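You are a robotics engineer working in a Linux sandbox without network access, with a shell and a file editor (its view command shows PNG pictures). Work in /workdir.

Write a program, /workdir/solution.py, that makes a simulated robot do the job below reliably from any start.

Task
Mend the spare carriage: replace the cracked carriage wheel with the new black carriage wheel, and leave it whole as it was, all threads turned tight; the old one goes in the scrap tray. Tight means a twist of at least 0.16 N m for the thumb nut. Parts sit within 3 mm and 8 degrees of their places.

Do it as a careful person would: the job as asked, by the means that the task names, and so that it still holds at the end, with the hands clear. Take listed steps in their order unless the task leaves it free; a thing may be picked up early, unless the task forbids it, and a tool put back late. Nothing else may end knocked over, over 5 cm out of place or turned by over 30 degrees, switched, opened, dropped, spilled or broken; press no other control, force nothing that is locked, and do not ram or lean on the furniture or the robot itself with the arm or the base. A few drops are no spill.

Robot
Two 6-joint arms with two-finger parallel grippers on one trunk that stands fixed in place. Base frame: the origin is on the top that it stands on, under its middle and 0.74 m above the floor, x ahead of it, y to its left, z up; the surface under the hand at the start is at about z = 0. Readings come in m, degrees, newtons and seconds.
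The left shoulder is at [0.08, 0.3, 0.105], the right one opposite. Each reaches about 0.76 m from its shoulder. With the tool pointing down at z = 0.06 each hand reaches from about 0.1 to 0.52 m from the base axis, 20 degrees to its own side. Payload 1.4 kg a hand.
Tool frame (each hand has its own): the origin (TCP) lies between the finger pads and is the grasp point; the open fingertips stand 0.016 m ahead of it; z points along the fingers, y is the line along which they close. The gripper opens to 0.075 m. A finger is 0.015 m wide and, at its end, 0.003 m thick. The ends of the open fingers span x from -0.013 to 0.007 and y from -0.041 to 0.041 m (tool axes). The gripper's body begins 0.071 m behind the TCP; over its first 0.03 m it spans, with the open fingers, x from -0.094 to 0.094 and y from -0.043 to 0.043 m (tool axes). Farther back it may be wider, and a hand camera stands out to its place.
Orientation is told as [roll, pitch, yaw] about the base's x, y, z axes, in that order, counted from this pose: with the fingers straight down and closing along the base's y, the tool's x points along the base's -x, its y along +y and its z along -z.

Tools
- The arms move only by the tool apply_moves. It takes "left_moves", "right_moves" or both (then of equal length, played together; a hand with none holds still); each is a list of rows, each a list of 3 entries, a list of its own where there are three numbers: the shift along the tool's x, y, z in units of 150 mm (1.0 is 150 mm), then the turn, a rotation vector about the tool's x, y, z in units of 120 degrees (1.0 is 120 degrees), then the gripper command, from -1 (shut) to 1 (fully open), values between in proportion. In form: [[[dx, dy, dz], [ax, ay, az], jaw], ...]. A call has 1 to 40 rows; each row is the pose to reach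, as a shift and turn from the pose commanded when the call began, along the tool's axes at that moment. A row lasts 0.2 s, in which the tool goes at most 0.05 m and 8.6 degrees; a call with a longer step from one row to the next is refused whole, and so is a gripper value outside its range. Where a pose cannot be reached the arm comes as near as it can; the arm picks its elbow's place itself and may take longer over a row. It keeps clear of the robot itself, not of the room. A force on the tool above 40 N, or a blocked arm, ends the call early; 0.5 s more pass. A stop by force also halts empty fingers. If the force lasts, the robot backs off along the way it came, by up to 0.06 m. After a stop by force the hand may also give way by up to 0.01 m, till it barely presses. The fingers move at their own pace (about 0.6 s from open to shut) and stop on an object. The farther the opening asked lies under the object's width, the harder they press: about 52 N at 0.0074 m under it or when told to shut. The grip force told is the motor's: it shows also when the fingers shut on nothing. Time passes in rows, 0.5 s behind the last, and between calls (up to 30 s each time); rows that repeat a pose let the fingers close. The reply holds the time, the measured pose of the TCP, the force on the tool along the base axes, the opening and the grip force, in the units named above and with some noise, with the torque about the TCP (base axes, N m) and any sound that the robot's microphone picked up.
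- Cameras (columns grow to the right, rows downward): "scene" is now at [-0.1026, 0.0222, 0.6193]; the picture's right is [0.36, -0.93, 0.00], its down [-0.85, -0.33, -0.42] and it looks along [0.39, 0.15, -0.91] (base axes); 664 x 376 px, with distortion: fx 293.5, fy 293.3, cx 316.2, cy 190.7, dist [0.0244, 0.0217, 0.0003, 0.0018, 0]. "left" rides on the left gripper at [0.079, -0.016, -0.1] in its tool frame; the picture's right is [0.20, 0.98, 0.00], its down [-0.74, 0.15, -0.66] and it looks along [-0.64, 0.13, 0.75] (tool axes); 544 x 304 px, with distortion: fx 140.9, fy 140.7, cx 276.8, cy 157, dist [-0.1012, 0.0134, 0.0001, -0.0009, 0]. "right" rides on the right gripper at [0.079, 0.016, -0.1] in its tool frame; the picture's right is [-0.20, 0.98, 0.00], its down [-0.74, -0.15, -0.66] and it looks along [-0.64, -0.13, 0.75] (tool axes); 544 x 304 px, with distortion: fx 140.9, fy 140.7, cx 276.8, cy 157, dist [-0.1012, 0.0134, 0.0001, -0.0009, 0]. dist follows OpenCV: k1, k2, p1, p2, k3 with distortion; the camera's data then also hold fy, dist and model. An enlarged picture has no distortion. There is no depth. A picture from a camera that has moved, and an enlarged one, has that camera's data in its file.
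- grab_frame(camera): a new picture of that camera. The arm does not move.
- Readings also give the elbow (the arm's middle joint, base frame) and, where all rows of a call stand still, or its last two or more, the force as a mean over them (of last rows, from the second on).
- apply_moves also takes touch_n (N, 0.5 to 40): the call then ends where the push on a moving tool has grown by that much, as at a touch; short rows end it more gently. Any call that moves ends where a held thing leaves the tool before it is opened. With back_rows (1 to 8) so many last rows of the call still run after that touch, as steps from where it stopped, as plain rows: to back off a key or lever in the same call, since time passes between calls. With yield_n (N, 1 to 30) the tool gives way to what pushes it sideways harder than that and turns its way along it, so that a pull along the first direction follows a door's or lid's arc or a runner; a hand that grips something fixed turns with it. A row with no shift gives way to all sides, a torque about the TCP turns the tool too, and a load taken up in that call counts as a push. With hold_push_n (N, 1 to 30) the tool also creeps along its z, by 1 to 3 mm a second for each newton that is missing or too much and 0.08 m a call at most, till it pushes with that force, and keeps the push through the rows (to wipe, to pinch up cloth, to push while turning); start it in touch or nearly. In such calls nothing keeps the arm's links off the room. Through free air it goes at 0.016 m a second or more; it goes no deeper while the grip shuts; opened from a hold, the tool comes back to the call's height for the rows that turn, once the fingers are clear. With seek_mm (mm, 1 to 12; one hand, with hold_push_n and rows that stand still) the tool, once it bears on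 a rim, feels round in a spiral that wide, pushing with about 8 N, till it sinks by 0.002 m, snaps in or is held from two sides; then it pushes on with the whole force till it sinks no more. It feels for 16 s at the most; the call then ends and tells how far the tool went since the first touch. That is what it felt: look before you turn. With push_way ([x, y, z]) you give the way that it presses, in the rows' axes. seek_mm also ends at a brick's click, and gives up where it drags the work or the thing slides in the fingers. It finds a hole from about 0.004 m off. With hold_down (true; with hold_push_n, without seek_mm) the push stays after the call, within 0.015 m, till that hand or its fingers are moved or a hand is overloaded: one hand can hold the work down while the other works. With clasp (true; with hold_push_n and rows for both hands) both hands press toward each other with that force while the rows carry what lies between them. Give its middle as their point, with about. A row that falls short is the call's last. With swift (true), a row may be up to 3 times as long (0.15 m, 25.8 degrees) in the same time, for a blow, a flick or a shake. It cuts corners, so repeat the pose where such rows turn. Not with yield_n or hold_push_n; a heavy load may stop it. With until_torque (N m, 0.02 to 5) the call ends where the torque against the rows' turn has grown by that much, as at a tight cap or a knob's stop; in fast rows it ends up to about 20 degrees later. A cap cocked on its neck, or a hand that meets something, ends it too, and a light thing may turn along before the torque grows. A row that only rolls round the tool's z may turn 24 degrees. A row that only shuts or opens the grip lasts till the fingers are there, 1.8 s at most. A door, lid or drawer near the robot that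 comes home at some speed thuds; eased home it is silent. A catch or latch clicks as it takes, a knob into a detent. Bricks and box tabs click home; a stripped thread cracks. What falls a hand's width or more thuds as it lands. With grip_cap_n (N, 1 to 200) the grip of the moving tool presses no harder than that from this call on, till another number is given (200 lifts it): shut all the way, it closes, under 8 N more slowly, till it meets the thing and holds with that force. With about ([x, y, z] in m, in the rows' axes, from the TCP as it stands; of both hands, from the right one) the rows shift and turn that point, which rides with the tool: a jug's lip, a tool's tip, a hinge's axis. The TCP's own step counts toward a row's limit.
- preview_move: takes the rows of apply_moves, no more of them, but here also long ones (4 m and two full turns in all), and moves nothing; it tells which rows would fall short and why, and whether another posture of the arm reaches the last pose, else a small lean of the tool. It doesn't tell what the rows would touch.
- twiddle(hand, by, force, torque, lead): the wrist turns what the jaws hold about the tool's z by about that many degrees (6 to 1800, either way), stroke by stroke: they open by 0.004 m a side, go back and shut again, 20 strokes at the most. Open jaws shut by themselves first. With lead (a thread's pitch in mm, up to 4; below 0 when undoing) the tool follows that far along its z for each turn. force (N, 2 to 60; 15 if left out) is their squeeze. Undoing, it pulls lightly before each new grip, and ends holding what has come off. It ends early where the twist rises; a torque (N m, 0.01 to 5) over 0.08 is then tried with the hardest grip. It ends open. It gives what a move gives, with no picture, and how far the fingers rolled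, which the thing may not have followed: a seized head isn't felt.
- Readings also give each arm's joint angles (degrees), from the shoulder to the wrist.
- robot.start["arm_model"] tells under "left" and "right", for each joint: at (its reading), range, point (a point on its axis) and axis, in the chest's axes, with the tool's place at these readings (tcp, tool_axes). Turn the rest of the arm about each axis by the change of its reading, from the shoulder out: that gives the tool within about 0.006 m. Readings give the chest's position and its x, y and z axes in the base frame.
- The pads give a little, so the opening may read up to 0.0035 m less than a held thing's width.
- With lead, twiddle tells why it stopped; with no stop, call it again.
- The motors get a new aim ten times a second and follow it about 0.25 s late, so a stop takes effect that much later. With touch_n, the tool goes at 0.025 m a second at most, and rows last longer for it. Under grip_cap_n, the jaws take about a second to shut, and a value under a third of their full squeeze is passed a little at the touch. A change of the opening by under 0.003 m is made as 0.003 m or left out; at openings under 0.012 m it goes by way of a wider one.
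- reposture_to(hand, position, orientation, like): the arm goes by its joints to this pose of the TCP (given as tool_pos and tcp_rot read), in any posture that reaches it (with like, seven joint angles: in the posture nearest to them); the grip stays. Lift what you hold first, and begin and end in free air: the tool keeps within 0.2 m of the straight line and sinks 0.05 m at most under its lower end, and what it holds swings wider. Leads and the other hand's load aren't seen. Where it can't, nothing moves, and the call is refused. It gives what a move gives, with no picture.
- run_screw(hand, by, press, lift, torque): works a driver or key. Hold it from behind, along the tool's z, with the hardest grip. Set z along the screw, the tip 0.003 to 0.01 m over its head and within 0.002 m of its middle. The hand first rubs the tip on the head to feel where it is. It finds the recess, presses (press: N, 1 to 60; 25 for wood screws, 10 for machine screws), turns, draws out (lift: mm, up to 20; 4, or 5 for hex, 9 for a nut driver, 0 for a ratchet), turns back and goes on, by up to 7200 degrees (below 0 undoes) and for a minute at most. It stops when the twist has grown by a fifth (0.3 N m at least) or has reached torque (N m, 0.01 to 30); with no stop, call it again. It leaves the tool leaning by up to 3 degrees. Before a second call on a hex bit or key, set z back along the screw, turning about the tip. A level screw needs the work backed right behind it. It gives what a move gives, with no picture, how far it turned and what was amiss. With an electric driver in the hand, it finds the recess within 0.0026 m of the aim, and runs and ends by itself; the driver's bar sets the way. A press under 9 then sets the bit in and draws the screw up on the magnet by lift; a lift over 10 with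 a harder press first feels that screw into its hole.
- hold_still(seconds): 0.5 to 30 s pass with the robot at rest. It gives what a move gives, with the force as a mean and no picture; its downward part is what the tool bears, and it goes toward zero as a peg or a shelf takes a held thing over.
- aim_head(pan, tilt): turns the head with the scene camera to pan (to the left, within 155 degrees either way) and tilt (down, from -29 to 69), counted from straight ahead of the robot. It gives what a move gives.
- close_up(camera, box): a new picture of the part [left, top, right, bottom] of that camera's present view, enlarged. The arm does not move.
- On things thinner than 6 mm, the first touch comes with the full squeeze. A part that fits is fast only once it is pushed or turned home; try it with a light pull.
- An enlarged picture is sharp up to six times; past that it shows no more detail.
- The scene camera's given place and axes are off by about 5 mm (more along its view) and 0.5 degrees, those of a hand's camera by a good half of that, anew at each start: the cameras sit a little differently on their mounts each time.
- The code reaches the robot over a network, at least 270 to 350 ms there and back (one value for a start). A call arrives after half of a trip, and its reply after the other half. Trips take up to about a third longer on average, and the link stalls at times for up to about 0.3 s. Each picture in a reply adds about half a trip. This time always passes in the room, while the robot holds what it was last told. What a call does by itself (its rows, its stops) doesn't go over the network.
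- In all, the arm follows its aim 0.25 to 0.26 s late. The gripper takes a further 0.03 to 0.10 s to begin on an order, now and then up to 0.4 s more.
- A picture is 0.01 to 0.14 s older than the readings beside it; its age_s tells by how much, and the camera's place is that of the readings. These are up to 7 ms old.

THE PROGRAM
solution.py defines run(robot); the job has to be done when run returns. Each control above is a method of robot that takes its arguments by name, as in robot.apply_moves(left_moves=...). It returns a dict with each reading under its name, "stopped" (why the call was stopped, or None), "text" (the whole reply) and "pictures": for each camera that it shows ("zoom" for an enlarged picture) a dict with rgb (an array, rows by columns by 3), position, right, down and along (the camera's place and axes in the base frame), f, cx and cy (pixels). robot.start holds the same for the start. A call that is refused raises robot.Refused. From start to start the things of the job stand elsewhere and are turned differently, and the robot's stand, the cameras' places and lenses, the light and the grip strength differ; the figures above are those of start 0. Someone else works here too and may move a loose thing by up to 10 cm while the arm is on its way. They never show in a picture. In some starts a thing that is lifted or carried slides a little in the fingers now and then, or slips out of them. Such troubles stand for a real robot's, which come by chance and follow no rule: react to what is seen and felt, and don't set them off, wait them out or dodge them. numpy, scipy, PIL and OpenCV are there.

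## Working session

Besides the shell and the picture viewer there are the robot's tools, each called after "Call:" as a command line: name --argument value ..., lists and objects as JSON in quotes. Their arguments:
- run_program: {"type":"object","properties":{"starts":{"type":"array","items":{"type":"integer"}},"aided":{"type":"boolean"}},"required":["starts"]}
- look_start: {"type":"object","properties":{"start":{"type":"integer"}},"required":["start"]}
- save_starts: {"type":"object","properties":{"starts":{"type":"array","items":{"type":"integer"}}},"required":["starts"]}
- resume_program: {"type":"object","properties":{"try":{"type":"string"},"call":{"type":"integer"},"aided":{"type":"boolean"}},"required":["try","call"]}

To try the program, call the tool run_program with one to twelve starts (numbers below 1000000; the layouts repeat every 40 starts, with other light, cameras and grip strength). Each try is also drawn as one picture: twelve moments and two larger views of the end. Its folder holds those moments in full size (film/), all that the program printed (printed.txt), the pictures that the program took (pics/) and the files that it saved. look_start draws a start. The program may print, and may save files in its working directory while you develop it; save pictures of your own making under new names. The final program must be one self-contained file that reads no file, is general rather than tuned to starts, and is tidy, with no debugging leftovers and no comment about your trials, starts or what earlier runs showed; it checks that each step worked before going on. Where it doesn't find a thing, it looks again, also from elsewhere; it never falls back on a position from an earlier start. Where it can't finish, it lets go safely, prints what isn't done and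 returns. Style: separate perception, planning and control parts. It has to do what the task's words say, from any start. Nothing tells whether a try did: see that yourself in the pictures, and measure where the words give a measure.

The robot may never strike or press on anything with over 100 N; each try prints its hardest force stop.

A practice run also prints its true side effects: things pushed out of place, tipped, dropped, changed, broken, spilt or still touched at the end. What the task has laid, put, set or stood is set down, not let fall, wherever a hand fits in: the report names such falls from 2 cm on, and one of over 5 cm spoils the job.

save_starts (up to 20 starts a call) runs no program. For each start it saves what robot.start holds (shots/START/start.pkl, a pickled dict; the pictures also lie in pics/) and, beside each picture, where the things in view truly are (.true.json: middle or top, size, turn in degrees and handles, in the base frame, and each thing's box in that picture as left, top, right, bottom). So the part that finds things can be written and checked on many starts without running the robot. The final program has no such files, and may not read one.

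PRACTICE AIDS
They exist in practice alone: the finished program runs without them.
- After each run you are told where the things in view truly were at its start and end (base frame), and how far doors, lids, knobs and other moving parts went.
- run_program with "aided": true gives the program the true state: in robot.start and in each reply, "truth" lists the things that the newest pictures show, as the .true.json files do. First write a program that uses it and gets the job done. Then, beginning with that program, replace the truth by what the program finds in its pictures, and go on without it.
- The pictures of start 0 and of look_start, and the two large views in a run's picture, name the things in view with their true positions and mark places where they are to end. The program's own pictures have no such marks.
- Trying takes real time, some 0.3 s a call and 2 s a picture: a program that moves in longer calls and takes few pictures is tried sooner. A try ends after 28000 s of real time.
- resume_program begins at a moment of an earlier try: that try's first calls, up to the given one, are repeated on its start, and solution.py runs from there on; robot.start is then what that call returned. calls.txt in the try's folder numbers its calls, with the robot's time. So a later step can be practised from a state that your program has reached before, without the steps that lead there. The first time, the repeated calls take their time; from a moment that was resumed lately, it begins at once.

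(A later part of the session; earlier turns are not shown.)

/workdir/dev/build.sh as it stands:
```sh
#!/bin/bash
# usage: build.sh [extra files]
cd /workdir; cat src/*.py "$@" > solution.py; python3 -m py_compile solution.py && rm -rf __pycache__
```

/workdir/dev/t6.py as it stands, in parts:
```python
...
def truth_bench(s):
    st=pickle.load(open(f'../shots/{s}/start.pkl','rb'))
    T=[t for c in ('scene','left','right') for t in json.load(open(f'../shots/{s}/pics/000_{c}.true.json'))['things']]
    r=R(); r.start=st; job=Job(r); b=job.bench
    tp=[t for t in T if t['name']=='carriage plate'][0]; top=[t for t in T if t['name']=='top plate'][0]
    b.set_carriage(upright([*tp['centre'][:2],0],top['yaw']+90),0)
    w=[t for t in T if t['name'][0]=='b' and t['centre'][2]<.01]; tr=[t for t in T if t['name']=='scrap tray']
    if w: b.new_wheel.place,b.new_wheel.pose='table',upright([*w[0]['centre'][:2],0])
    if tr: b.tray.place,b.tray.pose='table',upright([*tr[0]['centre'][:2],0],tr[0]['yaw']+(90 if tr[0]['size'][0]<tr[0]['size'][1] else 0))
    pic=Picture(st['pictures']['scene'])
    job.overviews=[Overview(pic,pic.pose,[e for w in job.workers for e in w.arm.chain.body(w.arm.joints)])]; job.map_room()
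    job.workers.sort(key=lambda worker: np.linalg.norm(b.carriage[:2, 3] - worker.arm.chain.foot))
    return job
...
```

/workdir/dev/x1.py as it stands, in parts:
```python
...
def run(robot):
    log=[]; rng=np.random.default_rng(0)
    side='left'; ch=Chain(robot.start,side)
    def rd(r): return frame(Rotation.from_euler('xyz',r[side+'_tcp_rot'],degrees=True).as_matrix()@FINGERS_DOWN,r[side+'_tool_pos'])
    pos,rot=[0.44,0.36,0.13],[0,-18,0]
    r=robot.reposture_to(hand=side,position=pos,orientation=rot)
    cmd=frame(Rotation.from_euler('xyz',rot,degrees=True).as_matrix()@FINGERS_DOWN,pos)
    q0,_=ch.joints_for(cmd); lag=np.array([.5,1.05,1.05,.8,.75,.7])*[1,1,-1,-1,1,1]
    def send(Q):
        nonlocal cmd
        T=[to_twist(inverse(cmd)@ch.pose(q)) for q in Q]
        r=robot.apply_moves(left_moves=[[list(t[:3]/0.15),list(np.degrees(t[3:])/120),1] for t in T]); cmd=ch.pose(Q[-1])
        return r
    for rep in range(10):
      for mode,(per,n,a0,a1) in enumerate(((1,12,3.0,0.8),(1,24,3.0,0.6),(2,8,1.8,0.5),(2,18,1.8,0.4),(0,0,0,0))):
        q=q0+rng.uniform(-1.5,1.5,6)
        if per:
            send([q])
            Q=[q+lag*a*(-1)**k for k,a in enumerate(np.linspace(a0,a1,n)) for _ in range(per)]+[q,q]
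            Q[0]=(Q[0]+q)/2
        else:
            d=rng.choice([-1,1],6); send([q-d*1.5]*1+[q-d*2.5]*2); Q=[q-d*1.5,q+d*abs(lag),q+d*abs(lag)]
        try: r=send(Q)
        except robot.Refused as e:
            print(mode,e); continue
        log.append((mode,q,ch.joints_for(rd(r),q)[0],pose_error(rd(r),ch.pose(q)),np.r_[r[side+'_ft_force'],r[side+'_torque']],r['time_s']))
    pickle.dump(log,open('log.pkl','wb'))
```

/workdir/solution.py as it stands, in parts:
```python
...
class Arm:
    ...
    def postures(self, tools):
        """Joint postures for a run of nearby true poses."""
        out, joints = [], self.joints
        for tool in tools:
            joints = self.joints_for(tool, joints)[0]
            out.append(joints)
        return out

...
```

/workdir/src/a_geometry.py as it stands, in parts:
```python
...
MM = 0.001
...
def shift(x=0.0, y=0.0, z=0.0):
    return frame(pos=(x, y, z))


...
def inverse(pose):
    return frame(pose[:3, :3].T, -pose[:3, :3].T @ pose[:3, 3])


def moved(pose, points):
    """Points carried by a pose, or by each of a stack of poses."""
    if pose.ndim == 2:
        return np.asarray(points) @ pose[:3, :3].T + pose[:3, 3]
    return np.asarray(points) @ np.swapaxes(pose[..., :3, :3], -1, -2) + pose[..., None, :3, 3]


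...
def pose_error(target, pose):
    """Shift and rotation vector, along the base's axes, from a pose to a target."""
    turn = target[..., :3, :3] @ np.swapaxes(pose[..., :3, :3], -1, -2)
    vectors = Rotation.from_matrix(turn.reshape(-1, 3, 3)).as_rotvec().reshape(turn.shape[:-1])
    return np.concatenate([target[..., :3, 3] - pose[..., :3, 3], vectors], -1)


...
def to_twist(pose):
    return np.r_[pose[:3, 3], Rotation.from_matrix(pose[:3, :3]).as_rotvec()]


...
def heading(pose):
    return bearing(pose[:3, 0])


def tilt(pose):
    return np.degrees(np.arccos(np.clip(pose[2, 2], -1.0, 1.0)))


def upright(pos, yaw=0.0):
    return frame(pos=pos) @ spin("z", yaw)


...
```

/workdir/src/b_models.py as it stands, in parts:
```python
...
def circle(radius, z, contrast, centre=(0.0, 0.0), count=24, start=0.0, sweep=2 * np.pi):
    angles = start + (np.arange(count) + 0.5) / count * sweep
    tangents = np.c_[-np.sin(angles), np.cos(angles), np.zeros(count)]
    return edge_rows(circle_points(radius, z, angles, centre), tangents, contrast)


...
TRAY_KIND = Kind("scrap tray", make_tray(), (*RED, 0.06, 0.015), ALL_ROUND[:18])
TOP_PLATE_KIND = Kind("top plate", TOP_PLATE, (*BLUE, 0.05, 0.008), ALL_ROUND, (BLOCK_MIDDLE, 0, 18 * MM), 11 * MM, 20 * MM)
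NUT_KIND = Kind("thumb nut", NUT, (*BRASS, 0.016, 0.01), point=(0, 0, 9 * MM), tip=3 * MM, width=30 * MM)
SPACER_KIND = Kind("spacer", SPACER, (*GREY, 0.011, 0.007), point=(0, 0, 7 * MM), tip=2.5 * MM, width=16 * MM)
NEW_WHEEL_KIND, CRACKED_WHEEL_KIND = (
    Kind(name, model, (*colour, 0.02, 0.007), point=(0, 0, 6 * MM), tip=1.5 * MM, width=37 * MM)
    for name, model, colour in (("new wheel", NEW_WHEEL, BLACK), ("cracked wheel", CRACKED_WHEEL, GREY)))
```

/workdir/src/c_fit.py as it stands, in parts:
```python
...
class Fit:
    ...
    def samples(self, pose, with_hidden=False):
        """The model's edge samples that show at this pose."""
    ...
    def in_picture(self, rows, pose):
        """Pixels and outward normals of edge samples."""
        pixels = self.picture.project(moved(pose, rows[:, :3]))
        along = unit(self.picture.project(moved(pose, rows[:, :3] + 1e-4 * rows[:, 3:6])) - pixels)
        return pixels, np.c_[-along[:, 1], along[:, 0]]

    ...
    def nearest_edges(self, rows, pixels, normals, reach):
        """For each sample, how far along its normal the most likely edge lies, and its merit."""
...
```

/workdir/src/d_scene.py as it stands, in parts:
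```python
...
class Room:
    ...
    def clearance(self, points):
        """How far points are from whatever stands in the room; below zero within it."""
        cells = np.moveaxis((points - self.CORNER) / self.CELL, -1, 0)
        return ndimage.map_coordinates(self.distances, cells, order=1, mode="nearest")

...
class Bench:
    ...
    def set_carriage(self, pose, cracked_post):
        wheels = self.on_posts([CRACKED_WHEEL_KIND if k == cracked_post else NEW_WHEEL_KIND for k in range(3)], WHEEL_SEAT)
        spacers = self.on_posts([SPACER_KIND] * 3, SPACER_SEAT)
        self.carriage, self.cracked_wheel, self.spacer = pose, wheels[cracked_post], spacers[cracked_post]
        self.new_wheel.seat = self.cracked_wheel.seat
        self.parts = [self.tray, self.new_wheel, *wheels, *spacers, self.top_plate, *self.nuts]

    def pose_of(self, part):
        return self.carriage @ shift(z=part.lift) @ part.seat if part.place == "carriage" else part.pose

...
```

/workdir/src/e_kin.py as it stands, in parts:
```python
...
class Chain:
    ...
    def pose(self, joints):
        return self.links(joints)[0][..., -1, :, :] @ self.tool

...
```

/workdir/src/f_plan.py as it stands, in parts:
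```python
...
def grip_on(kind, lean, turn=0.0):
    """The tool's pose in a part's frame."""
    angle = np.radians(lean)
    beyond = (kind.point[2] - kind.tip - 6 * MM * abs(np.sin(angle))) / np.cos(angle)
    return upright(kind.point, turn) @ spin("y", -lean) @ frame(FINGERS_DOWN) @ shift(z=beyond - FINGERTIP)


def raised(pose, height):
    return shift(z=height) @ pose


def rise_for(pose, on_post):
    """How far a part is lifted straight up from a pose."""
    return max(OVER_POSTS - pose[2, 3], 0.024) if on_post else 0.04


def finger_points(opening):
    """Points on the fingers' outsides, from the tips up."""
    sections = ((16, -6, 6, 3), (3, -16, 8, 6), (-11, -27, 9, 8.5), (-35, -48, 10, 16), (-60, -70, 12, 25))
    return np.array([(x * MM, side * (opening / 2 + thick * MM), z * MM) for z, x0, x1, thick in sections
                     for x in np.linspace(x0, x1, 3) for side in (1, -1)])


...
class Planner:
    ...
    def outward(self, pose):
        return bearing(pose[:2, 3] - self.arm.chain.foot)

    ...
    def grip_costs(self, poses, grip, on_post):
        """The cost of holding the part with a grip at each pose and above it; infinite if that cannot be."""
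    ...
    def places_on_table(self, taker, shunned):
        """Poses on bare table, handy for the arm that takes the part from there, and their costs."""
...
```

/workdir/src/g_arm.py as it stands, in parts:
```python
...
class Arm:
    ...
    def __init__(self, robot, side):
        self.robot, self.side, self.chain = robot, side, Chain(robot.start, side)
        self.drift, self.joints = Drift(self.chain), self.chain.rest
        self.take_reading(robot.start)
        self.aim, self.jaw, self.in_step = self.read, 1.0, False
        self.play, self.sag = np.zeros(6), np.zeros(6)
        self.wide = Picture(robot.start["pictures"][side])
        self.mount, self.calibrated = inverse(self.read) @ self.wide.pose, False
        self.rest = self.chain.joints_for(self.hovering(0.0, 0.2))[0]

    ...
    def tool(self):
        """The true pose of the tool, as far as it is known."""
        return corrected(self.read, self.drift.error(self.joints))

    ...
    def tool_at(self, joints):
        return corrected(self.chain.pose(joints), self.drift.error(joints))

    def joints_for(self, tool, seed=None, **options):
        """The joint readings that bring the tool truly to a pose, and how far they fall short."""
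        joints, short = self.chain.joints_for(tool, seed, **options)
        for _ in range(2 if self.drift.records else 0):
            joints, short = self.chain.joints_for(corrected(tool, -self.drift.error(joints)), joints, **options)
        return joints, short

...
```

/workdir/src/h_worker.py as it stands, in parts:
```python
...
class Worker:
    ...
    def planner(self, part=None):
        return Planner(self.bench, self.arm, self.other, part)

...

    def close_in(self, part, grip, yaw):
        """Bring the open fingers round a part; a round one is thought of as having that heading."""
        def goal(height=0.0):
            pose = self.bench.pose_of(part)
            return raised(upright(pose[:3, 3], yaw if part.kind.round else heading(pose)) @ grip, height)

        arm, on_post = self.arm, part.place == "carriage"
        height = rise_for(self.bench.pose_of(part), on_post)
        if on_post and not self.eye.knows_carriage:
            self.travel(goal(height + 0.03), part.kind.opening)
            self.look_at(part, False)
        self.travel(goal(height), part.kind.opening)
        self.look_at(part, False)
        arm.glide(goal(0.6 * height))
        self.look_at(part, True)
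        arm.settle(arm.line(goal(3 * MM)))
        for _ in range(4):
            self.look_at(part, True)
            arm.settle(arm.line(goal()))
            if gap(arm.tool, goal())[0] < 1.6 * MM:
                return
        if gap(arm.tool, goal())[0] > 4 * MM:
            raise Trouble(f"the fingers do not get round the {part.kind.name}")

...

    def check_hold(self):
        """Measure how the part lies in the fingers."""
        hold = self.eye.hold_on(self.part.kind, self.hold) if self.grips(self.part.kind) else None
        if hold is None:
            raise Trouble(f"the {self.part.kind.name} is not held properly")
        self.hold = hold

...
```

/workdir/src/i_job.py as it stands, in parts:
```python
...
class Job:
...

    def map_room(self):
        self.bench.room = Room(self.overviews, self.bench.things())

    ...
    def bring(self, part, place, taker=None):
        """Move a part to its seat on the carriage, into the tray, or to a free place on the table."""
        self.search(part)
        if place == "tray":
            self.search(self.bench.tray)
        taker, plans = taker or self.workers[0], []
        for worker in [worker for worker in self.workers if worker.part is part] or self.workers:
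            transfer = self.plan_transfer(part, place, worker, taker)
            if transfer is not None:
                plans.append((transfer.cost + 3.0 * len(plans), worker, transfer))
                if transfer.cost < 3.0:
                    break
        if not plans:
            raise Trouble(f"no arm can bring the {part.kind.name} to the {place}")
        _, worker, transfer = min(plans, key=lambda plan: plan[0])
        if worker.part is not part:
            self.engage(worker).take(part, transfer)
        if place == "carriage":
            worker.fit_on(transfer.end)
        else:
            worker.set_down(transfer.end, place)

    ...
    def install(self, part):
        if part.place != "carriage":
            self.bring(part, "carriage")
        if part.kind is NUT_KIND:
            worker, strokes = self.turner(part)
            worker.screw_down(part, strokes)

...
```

```bash
cd /workdir/dev && sed -i "s/tr=\[t for t in T if t\['name'\]=='scrap tray'\]/tr=[t for t in T if t['name']=='scrap tray' and 'centre' in t]/" t6.py && (OMP_NUM_THREADS=1 python3 t6.py $(seq 0 19) > /tmp/a.txt 2>&1 & OMP_NUM_THREADS=1 python3 t6.py $(seq 20 39) > /tmp/b.txt 2>&1; wait; cat /tmp/a.txt /tmp/b.txt)
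```

```text
0 right 2s S0/120 0:0.5, S10/120 5:0.7, S0/120 0:1.2, 0:13.6, 0:0.7, 30:3.1|5:0.1, 0:0.0|-10:9.9, 0:0.0, 0:3.5, 0:0.0, 5:0.1, 0:0.6
1 right 3s S0/120 0:0.5, S10/120 0:0.8, S15/120 -10:1.6, 15:2.4, 0:0.8, 30:5.6|20:1.2, -10:1.0|--, 0:0.0, 15:0.8, 0:0.0, 0:0.2, -10:0.8
2 right 2s S0/120 0:0.5, S5/120 5:0.8, S5/120 5:0.7, 20:11.6, 0:0.8, ??, 0:0.0|--, 0:0.0, 20:1.2, 0:0.0, 5:0.2, 5:0.1
3 right 2s S0/120 0:0.5, S10/120 0:0.9, S15/120 0:1.2, 15:2.5, 0:0.7, 30:3.9|15:0.9, 0:0.0|--, 0:0.0, 15:0.8, 0:0.0, 0:0.4, 0:0.6
4 left 2s S0/120 0:0.6, S5/120 0:0.7, S10/120 0:1.2, 10:2.3, 0:0.8, 15:0.7|--, 0:0.0|--, 0:0.0, 10:0.4, 0:0.0, 0:0.0, 0:0.4
Traceback (most recent call last):
  File "/workdir/dev/t6.py", line 20, in <module>
    job=truth_bench(s); b=job.bench; t0=time.time(); out=[]
  File "/workdir/dev/t6.py", line 8, in truth_bench
    tp=[t for t in T if t['name']=='carriage plate'][0]; top=[t for t in T if t['name']=='top plate'][0]
       ~~~~~~~~~~~~~~~~~~~~~~~~~~~~~~~~~~~~~~~~~~~~~^^^
IndexError: list index out of range
20 left 3s S0/120 0:0.5, S10/120 0:1.3, S15/120 0:1.4, 15:2.8, 0:0.8, 15:1.0|--, 20:1.8|--, 0:0.0, 15:1.1, 0:0.0, 0:0.6, 0:0.6
21 right 2s S0/120 0:0.5, S20/120 0:1.1, S15/120 0:1.2, 15:2.6, 0:0.6, --|5:0.1, 0:0.0|--, 0:0.0, 15:0.8, 0:0.0, 0:0.6, 0:0.6
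22 right 2s S0/120 0:0.6, S5/120 0:1.2, S20/120 -10:1.6, --, 0:0.7, 30:7.4|5:0.2, 0:0.0|5:0.1, 0:0.0, ??, 0:0.0, 0:0.6, -10:1.0
23 left 3s S0/120 0:0.5, S15/120 -10:1.8, S15/120 20:1.9, 20:3.2, 0:0.9, 0:0.1|--, 15:0.9|-20:19.6, 0:0.0, 20:1.2, 0:0.0, -10:1.1, 20:1.2
24 left 2s S0/120 0:0.5, S10/120 5:0.9, S10/120 10:1.1, 25:7.1, 0:0.6, 10:0.6|--, 0:0.1|--, 0:0.0, 25:2.0, 0:0.0, 5:0.2, 10:0.3
25 left 3s S0/120 0:0.5, S15/120 0:1.4, S15/120 20:1.8, 15:3.3, 0:0.6, 15:1.0|--, 5:1.5|30:2.9, 0:0.0, 15:1.1, 0:0.0, 0:0.9, 20:1.2
26 left 2s S0/120 0:0.7, S5/120 0:0.9, S10/120 0:1.3, 10:4.3, 0:1.0, 10:0.3|--, 0:0.0|--, 0:0.0, 10:0.4, 0:0.0, 0:0.0, 0:0.3
27 left 2s S5/120 0:0.5, S5/120 0:0.9, S5/120 0:1.1, --, 0:0.9, 15:0.7|--, 0:0.4|--, 0:0.0, ??, 0:0.0, 0:0.0, 0:0.1
28 left 3s S0/120 0:0.5, S0/120 0:1.3, S15/120 15:1.6, 15:3.1, 0:0.8, 10:0.6|--, 0:0.0|--, 0:0.0, 15:1.3, 0:0.0, 0:0.6, 15:0.9
29 left 3s S0/120 0:0.5, S20/120 15:1.2, S10/120 0:1.6, 15:2.2, 0:0.6, 25:2.0|--, 0:0.0|--, 0:0.0, 15:1.2, 0:0.0, 15:0.7, 0:0.9
30 left 2s S0/120 0:0.5, S5/120 5:0.7, S10/120 5:0.8, 5:2.2, 0:0.8, --|--, 0:0.0|--, 0:0.0, 5:0.3, 0:0.0, 5:0.1, 5:0.2
31 left 2s S0/120 0:0.5, S5/120 5:0.6, S5/120 0:0.7, 0:1.3, 0:0.8, --|--, 15:1.4|--, 0:0.0, 0:0.1, 0:0.0, 5:0.1, 0:0.1
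32 left 2s S0/120 0:0.5, S5/120 0:1.0, S15/120 0:1.6, 15:2.6, 0:0.8, 10:0.6|--, 0:0.0|--, 0:0.0, 15:1.0, 0:0.0, 0:0.4, 0:0.8
33 right 3s S0/120 0:0.5, S10/120 0:0.8, S15/120 0:1.6, 20:2.8, 0:0.9, 30:7.5|20:1.2, 0:0.2|20:1.3, 0:0.0, 20:1.3, 0:0.0, 0:0.2, 0:0.9
Traceback (most recent call last):
  File "/workdir/dev/t6.py", line 20, in <module>
    job=truth_bench(s); b=job.bench; t0=time.time(); out=[]
  File "/workdir/dev/t6.py", line 8, in truth_bench
    tp=[t for t in T if t['name']=='carriage plate'][0]; top=[t for t in T if t['name']=='top plate'][0]
       ~~~~~~~~~~~~~~~~~~~~~~~~~~~~~~~~~~~~~~~~~~~~~^^^
IndexError: list index out of range
```

```bash
cd /workdir/dev && python3 - <<'E'
import re
s=open('t6.py').read()
s=s.replace("""    tp=[t for t in T if t['name']=='carriage plate'][0]; top=[t for t in T if t['name']=='top plate'][0]
    b.set_carriage(upright([*tp['centre'][:2],0],top['yaw']+90),0)
""","""    top=[t for t in T if t['name']=='top plate'][0]
    b.set_carriage(upright([*top['centre'][:2],0],top['yaw']+90)@shift(.002),0)
""")
open('t6.py','w').write(s)
E
cat > t7.py <<'E'
from t6 import *
for s in map(int,sys.argv[1:]):
    job=truth_bench(s); b=job.bench
    for n in b.nuts: n.place='lost'
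    w=job.workers[0]; P=w.planner(b.top_plate); pose=b.pose_of(b.top_plate)
    print(s,w.arm.side,pose[:2,3],heading(pose),'outward',P.outward(pose))
    for turn in (0,180,90,-90):
      for lean in (-10,0,10,20):
        grip=grip_on(TOP_PLATE_KIND,lean,turn); tools=(pose@grip)[None]
        j,short=w.arm.joints_for(tools,margin=3.); above=w.arm.joints_for(raised(tools,rise_for(pose,True)-8*MM),j,margin=1.)[1]
        body,fing=moved(tools,BODY_POINTS),moved(tools,finger_points(.037)); pts=np.concatenate([body,fing],1)
        if short[0]<.01: print('  ',turn,lean,'short %.1f %.1f'%(short[0]*1e3,above[0]*1e3),'body %.0f fing %.0f room %.0f other %.0f'%(P.boxes.clearance(body).min()*1e3,P.boxes.clearance(fing[:,12:]).min()*1e3,b.room.clearance(pts).min()*1e3,P.other.query(pts)[0].min()*1e3),P.grip_costs([pose],grip,True),j[0].round())
    e,c=P.places_on_table(w.arm,[])
    print('  places',len(e),[(p[:2,3].round(2).tolist(),round(k,1)) for p,k in zip(e[::5],c[::5])][:6])
E
python3 t7.py 0 2 22 27 24
```

```text
0 right [ 0.36 -0.07] 0.0 outward 37.454930244148315
   0 -10 short 6.5 10.9 body 77 fing 27 room -21 other 286 [inf] [29. 46. 54. 85. 85. 30.]
   0 0 short 0.0 0.0 body 77 fing 27 room -2 other 283 [2.11] [31. 40. 63. 77. 90. 31.]
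   0 10 short 0.0 0.0 body 65 fing 28 room 14 other 282 [0.94] [34. 30. 78. 64. 96. 33.]
   0 20 short 0.0 0.0 body 53 fing 29 room 29 other 281 [0.18] [ 36.  22.  90.  52. 102.  35.]
   90 -10 short 0.3 4.6 body 68 fing 29 room 57 other 225 [inf] [ 42.  45.  57.  85.  97. -47.]
   90 0 short 0.0 0.0 body 77 fing 33 room 47 other 240 [0.31] [ 40.  37.  68.  75.  90. -50.]
   90 10 short 0.0 0.0 body 68 fing 39 room 39 other 260 [0.35] [ 36.  30.  78.  66.  82. -53.]
   90 20 short 0.0 0.0 body 60 fing 40 room 38 other 282 [0.93] [ 32.  24.  86.  58.  73. -56.]
   -90 -10 short 0.7 0.0 body 68 fing 29 room 38 other 261 [inf] [ 25.  21.  94.  61.  81. 115.]
   -90 0 short 6.3 3.3 body 77 fing 33 room 39 other 245 [inf] [ 28.  25.  86.  69.  89. 115.]
  places 60 [([0.32, -0.31], np.float64(1.8)), ([0.17, -0.07], np.float64(1.9)), ([0.17, -0.03], np.float64(2.0)), ([0.17, 0.01], np.float64(2.0)), ([0.17, 0.05], np.float64(2.0)), ([0.15, -0.1], np.float64(2.5))]
2 right [ 0.37 -0.08] 45.0 outward 35.287440235629155
   0 0 short 0.0 1.2 body 77 fing 27 room 53 other 230 [inf] [37. 46. 53. 81. 90. -8.]
   0 10 short 0.0 0.0 body 65 fing 28 room 68 other 237 [0.01] [36. 33. 73. 64. 88. -9.]
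   0 20 short 0.0 0.0 body 53 fing 29 room 85 other 250 [0.01] [36. 23. 89. 48. 87. -9.]
   90 -10 short 0.0 0.0 body 68 fing 29 room 80 other 210 [0.97] [ 46.  32.  77.  70. 100. -89.]
   90 0 short 0.0 0.0 body 77 fing 33 room 90 other 218 [1.07] [ 42.  32.  75.  72.  90. -93.]
   90 10 short 0.0 0.0 body 68 fing 39 room 90 other 232 [1.17] [ 38.  33.  73.  75.  80. -97.]
   90 20 short 0.0 0.0 body 60 fing 40 room 92 other 252 [1.29] [  33.   36.   69.   80.   70. -102.]
   -90 -10 short 0.0 0.0 body 68 fing 29 room 97 other 247 [0.62] [26. 39. 67. 78. 81. 71.]
   -90 0 short 0.0 0.0 body 77 fing 33 room 97 other 237 [0.7] [30. 36. 70. 74. 90. 75.]
   -90 10 short 0.0 0.0 body 68 fing 39 room 80 other 232 [0.77] [ 34.  33.  73.  72. 100.  79.]
   -90 20 short 0.0 0.0 body 60 fing 40 room 64 other 232 [0.86] [ 39.  32.  75.  71. 110.  83.]
  places 55 [([0.15, -0.1], np.float64(2.5)), ([0.56, -0.2], np.float64(10.4)), ([0.59, -0.18], np.float64(14.4)), ([0.61, -0.21], np.float64(16.2)), ([0.65, -0.21], np.float64(22.2)), ([0.24, 0.27], np.float64(22.6))]
22 right [ 0.36 -0.07] 0.0 outward 37.47617956136138
   0 -10 short 6.4 10.9 body 77 fing 27 room -27 other 286 [inf] [29. 46. 54. 85. 85. 30.]
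   0 0 short 0.0 0.0 body 77 fing 27 room -2 other 283 [3.1] [31. 40. 63. 77. 90. 31.]
   0 10 short 0.0 0.0 body 65 fing 28 room 14 other 282 [1.49] [34. 30. 78. 64. 96. 33.]
   0 20 short 0.0 0.0 body 53 fing 29 room 29 other 281 [0.18] [ 36.  22.  90.  52. 102.  35.]
   90 -10 short 0.2 4.6 body 68 fing 29 room 39 other 225 [inf] [ 42.  45.  57.  85.  97. -47.]
   90 0 short 0.0 0.0 body 77 fing 33 room 39 other 240 [1.38] [ 40.  37.  68.  75.  90. -50.]
   90 10 short 0.0 0.0 body 68 fing 39 room 38 other 260 [0.95] [ 36.  30.  78.  66.  82. -53.]
   90 20 short 0.0 0.0 body 60 fing 40 room 38 other 282 [1.09] [ 32.  24.  86.  58.  73. -56.]
   -90 -10 short 0.8 0.0 body 68 fing 29 room 28 other 261 [inf] [ 25.  21.  94.  61.  81. 115.]
   -90 0 short 6.4 3.4 body 77 fing 33 room 33 other 245 [inf] [ 28.  25.  86.  69.  89. 115.]
  places 70 [([0.33, -0.3], np.float64(0.9)), ([0.29, -0.29], np.float64(1.5)), ([0.17, 0.06], np.float64(2.1)), ([0.26, -0.27], np.float64(2.6)), ([0.18, 0.1], np.float64(3.2)), ([0.22, -0.25], np.float64(4.1))]
27 left [0.38 0.23] -45.0 outward -12.870081051091521
   0 -10 short 0.0 2.1 body 77 fing 27 room 26 other 363 [inf] [ 21.  38.  68.  83.  94. -24.]
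   0 0 short 0.0 0.0 body 77 fing 27 room 48 other 370 [0.63] [ 19.  28.  81.  70.  90. -26.]
   0 10 short 0.0 0.0 body 65 fing 28 room 64 other 381 [0.1] [ 17.  19.  93.  59.  85. -28.]
   0 20 short 0.0 0.0 body 53 fing 29 room 72 other 396 [0.11] [ 14.  11. 104.  47.  80. -29.]
   90 -10 short 0.0 0.0 body 68 fing 29 room 9 other 391 [1.39] [ 6. 31. 79. 76. 82. 51.]
   90 0 short 0.0 0.0 body 77 fing 33 room 29 other 378 [0.42] [10. 25. 87. 69. 90. 55.]
   90 10 short 0.0 0.0 body 68 fing 39 room 44 other 369 [0.42] [14. 19. 93. 63. 99. 58.]
   90 20 short 0.0 0.0 body 60 fing 40 room 62 other 365 [0.47] [ 18.  15.  99.  57. 108.  62.]
   -90 -10 short 0.0 0.0 body 68 fing 29 room 45 other 350 [1.45] [  27.   13.  105.   59.  100. -108.]
   -90 0 short 0.0 0.0 body 77 fing 33 room 30 other 361 [1.57] [  22.   15.   99.   65.   90. -113.]
   -90 10 short 4.3 1.4 body 68 fing 39 room 15 other 378 [inf] [  18.   19.   93.   72.   82. -115.]
  places 0 []
24 left [0.38 0.23] -45.0 outward -12.870081051091521
   0 -10 short 0.0 2.1 body 77 fing 27 room 14 other 363 [inf] [ 21.  38.  68.  83.  94. -24.]
   0 0 short 0.0 0.0 body 77 fing 27 room 35 other 370 [1.65] [ 19.  28.  81.  70.  90. -26.]
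   0 10 short 0.0 0.0 body 65 fing 28 room 50 other 381 [0.1] [ 17.  19.  93.  59.  85. -28.]
   0 20 short 0.0 0.0 body 53 fing 29 room 67 other 396 [0.11] [ 14.  11. 104.  47.  80. -29.]
   90 -10 short 0.0 0.0 body 68 fing 29 room 77 other 391 [0.32] [ 6. 31. 79. 76. 82. 51.]
   90 0 short 0.0 0.0 body 77 fing 33 room 77 other 378 [0.37] [10. 25. 87. 69. 90. 55.]
   90 10 short 0.0 0.0 body 68 fing 39 room 77 other 369 [0.42] [14. 19. 93. 63. 99. 58.]
   90 20 short 0.0 0.0 body 60 fing 40 room 77 other 365 [0.47] [ 18.  15.  99.  57. 108.  62.]
   -90 -10 short 0.0 0.0 body 68 fing 29 room 78 other 350 [1.45] [  27.   13.  105.   59.  100. -108.]
   -90 0 short 0.0 0.0 body 77 fing 33 room 77 other 361 [1.57] [  22.   15.   99.   65.   90. -113.]
   -90 10 short 4.3 1.4 body 68 fing 39 room 77 other 378 [inf] [  18.   19.   93.   72.   82. -115.]
  places 70 [([0.22, 0.05], np.float64(0.7)), ([0.25, 0.02], np.float64(0.7)), ([0.22, 0.0], np.float64(0.8)), ([0.2, -0.03], np.float64(1.1)), ([0.28, 0.0], np.float64(1.1)), ([0.25, -0.02], np.float64(1.2))]
```

```bash
cd /workdir && cat > dev/trace.py <<'E'


import pickle, time, traceback
np.set_printoptions(precision=1,suppress=True,linewidth=220)
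_LOG=open('log.txt','w'); _S={'calls':0,'t':0.0,'pic':0,'depth':0,'truth':None,'F':{}}
def log(*a):
    print('%4d %6.1f'%(_S['calls'],_S['t']),'  '*_S['depth'],*[round(float(x),3) if isinstance(x,(float,np.floating)) else x for x in a],file=_LOG,flush=True)
class _Spy:
    def __init__(s,r): s.r=r; s.start=r.start; s.Refused=r.Refused
    def __getattr__(s,name):
        def call(**k):
            _S['calls']+=1
            r=getattr(s.r,name)(**k); _S['t']=r.get('time_s',_S['t'])
            if r.get('truth'): _S['truth']=r['truth']
            for side in ('left','right'):
                if side+'_ft_force' in r: _S['F'][side]=r[side+'_ft_force']
            t=r.get('text',''); 
            if r.get('stopped'): log('!! STOP',name,r['stopped'])
            for l in t.split('\n'):
                if any(w in l.lower() for w in ('sound','heard','thud','crack','click','short')) and 'truth' not in l: log('!! TEXT',l[:200])
            return r
        return call
def _name(x):
    if isinstance(x,Part): return '%s(%s %.1f)'%(x.kind.name,x.place,x.lift*1e3)
    if isinstance(x,Kind): return x.name
    if isinstance(x,Strokes): return 'S%d/%.0f..%.0f'%(x.lean,x.low,x.high)
    if isinstance(x,Transfer): return 'T(cost %.1f lean %d end %s)'%(x.cost,round(np.degrees(np.arccos(-x.grip[2,2]))),_name(x.end))
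    if isinstance(x,np.ndarray) and x.shape==(4,4): return '[%.1f %.1f %.1f h%.0f t%.1f]'%(*(x[:3,3]*1e3),heading(x),min(tilt(x),180-tilt(x)))
    if isinstance(x,(float,np.floating)): return '%.4g'%x
    if isinstance(x,(int,str,bool)) or x is None: return str(x)
    return ''
def _wrap(cls,name,after=None,enter=True):
    f=getattr(cls,name)
    def g(self,*a,**k):
        if enter: log('>',name,self.arm.side if hasattr(self,'arm') else '',*[n for n in map(_name,a) if n])
        _S['depth']+=enter
        try: r=f(self,*a,**k)
        finally: _S['depth']-=enter
        if after: after(self,r,*a,**k)
        return r
    g.__name__=name; setattr(cls,name,g)
def _save(fit,tag):
    im=np.clip(fit.picture.rgb[:,:,::-1],0,255).astype(np.uint8).copy()
    cs,_=cv2.findContours(fit.covered,cv2.RETR_LIST,cv2.CHAIN_APPROX_SIMPLE); cv2.drawContours(im,cs,-1,(255,0,255),1)
    rows=fit.samples(fit.pose)
    if len(rows):
        px,n=fit.in_picture(rows,fit.pose); off,m=fit.nearest_edges(rows,px,n,2)
        for p,o,k in zip(px,off,m): cv2.circle(im,(int(p[0]*16),int(p[1]*16)),16,(0,255,0) if k>.3 and abs(o)<1.3 else (0,0,255),-1,cv2.LINE_AA,4)
    cv2.putText(im,'%d %s %.2f %d'%(_S['calls'],tag,fit.share,fit.count),(3,im.shape[0]-5),0,0.5,(0,255,255),1)
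    cv2.imwrite('f%04d_%s.jpg'%(_S['calls'],tag),im)
_KINDS=(TRAY_KIND,TOP_PLATE_KIND,NUT_KIND,SPACER_KIND,NEW_WHEEL_KIND,CRACKED_WHEEL_KIND); _FITS=[]
def _fit(self,fit,model,pose,*a,**k):
    tag=next((k.name.replace(' ','') for k in _KINDS if k.model is model),'carriage')
    d=to_twist(inverse(fit.guess)@fit.pose); sd=np.sqrt(np.diag(fit.covariance))
    log('fit',tag,'%.2f'%fit.share,fit.count,'d',d[:3]*1e3,np.degrees(d[3:]),'sd',sd[:3]*1e3,np.degrees(sd[3:]))
    if fit.share<0.75 or tag not in('carriage','thumbnut'): _save(fit,tag)
def _exam(self,r,robot,kind,spot,known):
    log('examine',kind.name,spot*1e3,'%.2f'%r[0].share,r[0].count,_name(r[1])); _save(r[0],'scene')
def _state(tag):
    def f(self,r,*a,**k):
        arm=self if isinstance(self,Arm) else self.arm
        log(tag,_name(r),'tool',_name(arm.tool),'F',_S['F'].get(arm.side),'T',arm.twist,'o %.1f'%(arm.opening*1e3))
    return f
def _settle(self,r,postures,*a,**k):
    e=pose_error(self.tool,self.tool_at(postures[-1])); log('settled',e[:3]*1e3,np.degrees(e[3:]),'sag',self.sag)
def _hold(self,r): log('hold',_name(inverse(self.hold)),'part',_name(inverse(self.bench.carriage)@self.arm.tool@self.hold),'o %.1f'%(self.arm.opening*1e3),'F',_S['F'].get(self.arm.side))
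def _room(self,r):
    R=self.bench.room; im=np.dstack([np.clip(R.elbow_room*2500,0,255),np.clip(R.distances[...,10]*1500,0,255),(R.distances[...,10]<0)*255]).astype(np.uint8)
    cv2.imwrite('room%04d.png'%_S['calls'],cv2.resize(im[::-1,::-1],None,fx=4,fy=4,interpolation=0))
def _survey(self,r):
    b=self.bench; log('carriage',_name(b.carriage),'cracked',b.cracked_wheel.seat[:2,3]*1e3,'tray',_name(b.tray.pose),'wheel',_name(b.new_wheel.pose))
    pickle.dump((self.robot.start,b.carriage,b.tray.pose,b.new_wheel.pose,[(v.picture,v.body) for v in self.overviews]) if False else
                dict(carriage=b.carriage,tray=b.tray.pose,wheel=b.new_wheel.pose,dist=b.room.distances.astype(np.float16),elbow=b.room.elbow_room.astype(np.float16)),open('survey.pkl','wb'))
for n in ('take','set_down','fit_on','unscrew','screw_down','close_in','rest','recover','travel','rise'): _wrap(Worker,n)
_wrap(Worker,'tighten',_state('tightened')); _wrap(Worker,'turn',_state('turned'),False); _wrap(Worker,'release',_state('released'),False)
_wrap(Worker,'check_hold',_hold,False); _wrap(Arm,'settle',_settle,False); _wrap(Arm,'press',_state('pressed'),False)
_wrap(Arm,'calibrate',lambda s,r: s.calibrated or log('NOT CALIBRATED',s.side),False)
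_wrap(Eye,'fit',_fit,False); _wrap(Eye,'lift_of',lambda s,r,n: log('lift',r*1e3,'believed',n.lift*1e3),False); _wrap(Overview,'examine',_exam,False)
for n in ('remove','scrap','install'): _wrap(Job,n)
_wrap(Job,'survey',_survey); _wrap(Job,'map_room',_room,False); _wrap(Job,'note',lambda s,r,t: log('!! TROUBLE',str(t)),False)
_run=run
def run(robot):
    t=time.process_time()
    try: _run(_Spy(robot))
    except Exception:
        log(traceback.format_exc()); raise
    log('END cpu',time.process_time()-t)
E
dev/build.sh dev/trace.py && echo ok
```

```text
ok
```

Call:
run_program --starts '[3]'

```text
start 3: the program ran to its end; ended at 1227 s after 411 calls; force stops 0; side effects: cart plate tipped; cart plate was pushed out of place; cart plate is still touched; cart high0 is still touched; picture: runs/012_start3/film.png
truly, at the start (base frame, m): wheel spacer middle [0.32, -0.07, 0.014], turned -90.0 degrees; wheel spacer middle [0.32, -0.07, 0.038], turned -90.0 degrees; black carriage wheel middle [0.411, -0.322, 0.006], turned -146.0 degrees; wheel spacer middle [0.396, -0.018, 0.014], turned -90.0 degrees; wheel spacer middle [0.396, -0.018, 0.038], turned -90.0 degrees; black carriage wheel middle [0.396, -0.018, 0.026], turned -90.0 degrees; black carriage wheel middle [0.396, -0.122, 0.026], turned -90.0 degrees; top plate middle [0.358, -0.07, 0.058], turned -90.0 degrees; thumb nut middle [0.32, -0.07, 0.06], turned -90.0 degrees; thumb nut middle [0.396, -0.018, 0.06], turned -90.0 degrees; thumb nut middle [0.396, -0.122, 0.06], turned -90.0 degrees; cracked carriage wheel middle [0.32, -0.07, 0.026], turned -90.0 degrees; scrap tray top [0.393, 0.186, 0.004], turned -115.0 degrees; scrap tray middle [0.393, 0.186, 0.015],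 turned -115.0 degrees; carriage plate middle [0.36, -0.07, 0.032], turned -90.0 degrees; work gloves middle [0.654, 0.428, 0.013], turned -80.0 degrees
truly, at the end (base frame, m): wheel spacer middle [0.317, -0.121, 0.085], turned -84.0 degrees; black carriage wheel middle [0.411, -0.322, 0.006], turned -146.0 degrees; wheel spacer middle [0.392, -0.063, 0.104], turned -92.0 degrees; wheel spacer middle [0.391, -0.08, 0.12], turned -93.0 degrees; black carriage wheel middle [0.392, -0.071, 0.112], turned -92.0 degrees; wheel spacer middle [0.395, -0.135, 0.029], turned -90.0 degrees; wheel spacer middle [0.394, -0.152, 0.046], turned -90.0 degrees; black carriage wheel middle [0.394, -0.143, 0.037], turned -90.0 degrees; top plate middle [0.067, -0.55, 0.014], turned -178.0 degrees; thumb nut middle [0.209, -0.071, 0.007], turned 125.0 degrees; thumb nut middle [0.349, -0.242, 0.007], turned 65.0 degrees; thumb nut middle [0.188, 0.018, 0.007], turned 119.0 degrees; cracked carriage wheel middle [0.317, -0.107, 0.072], turned -88.0 degrees; scrap tray top [0.393, 0.186, 0.004], turned -115.0 degrees; carriage plate middle [0.357, -0.111, 0.078], turned -88.0 degrees; scrap tray middle [0.393, 0.186, 0.015], turned -115.0 degrees
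Trying again: the thumb nut is still on its thread
Trying again: the thumb nut is still on its thread
Trying again: the spacer is not held properly
Trying again: the spacer is not held properly
Trying again: the spacer is not held properly
Trying again: the spacer is not held properly
Trying again: the spacer is not held properly
Trying again: the spacer is not held properly
Not done: could not remove the spacer
```

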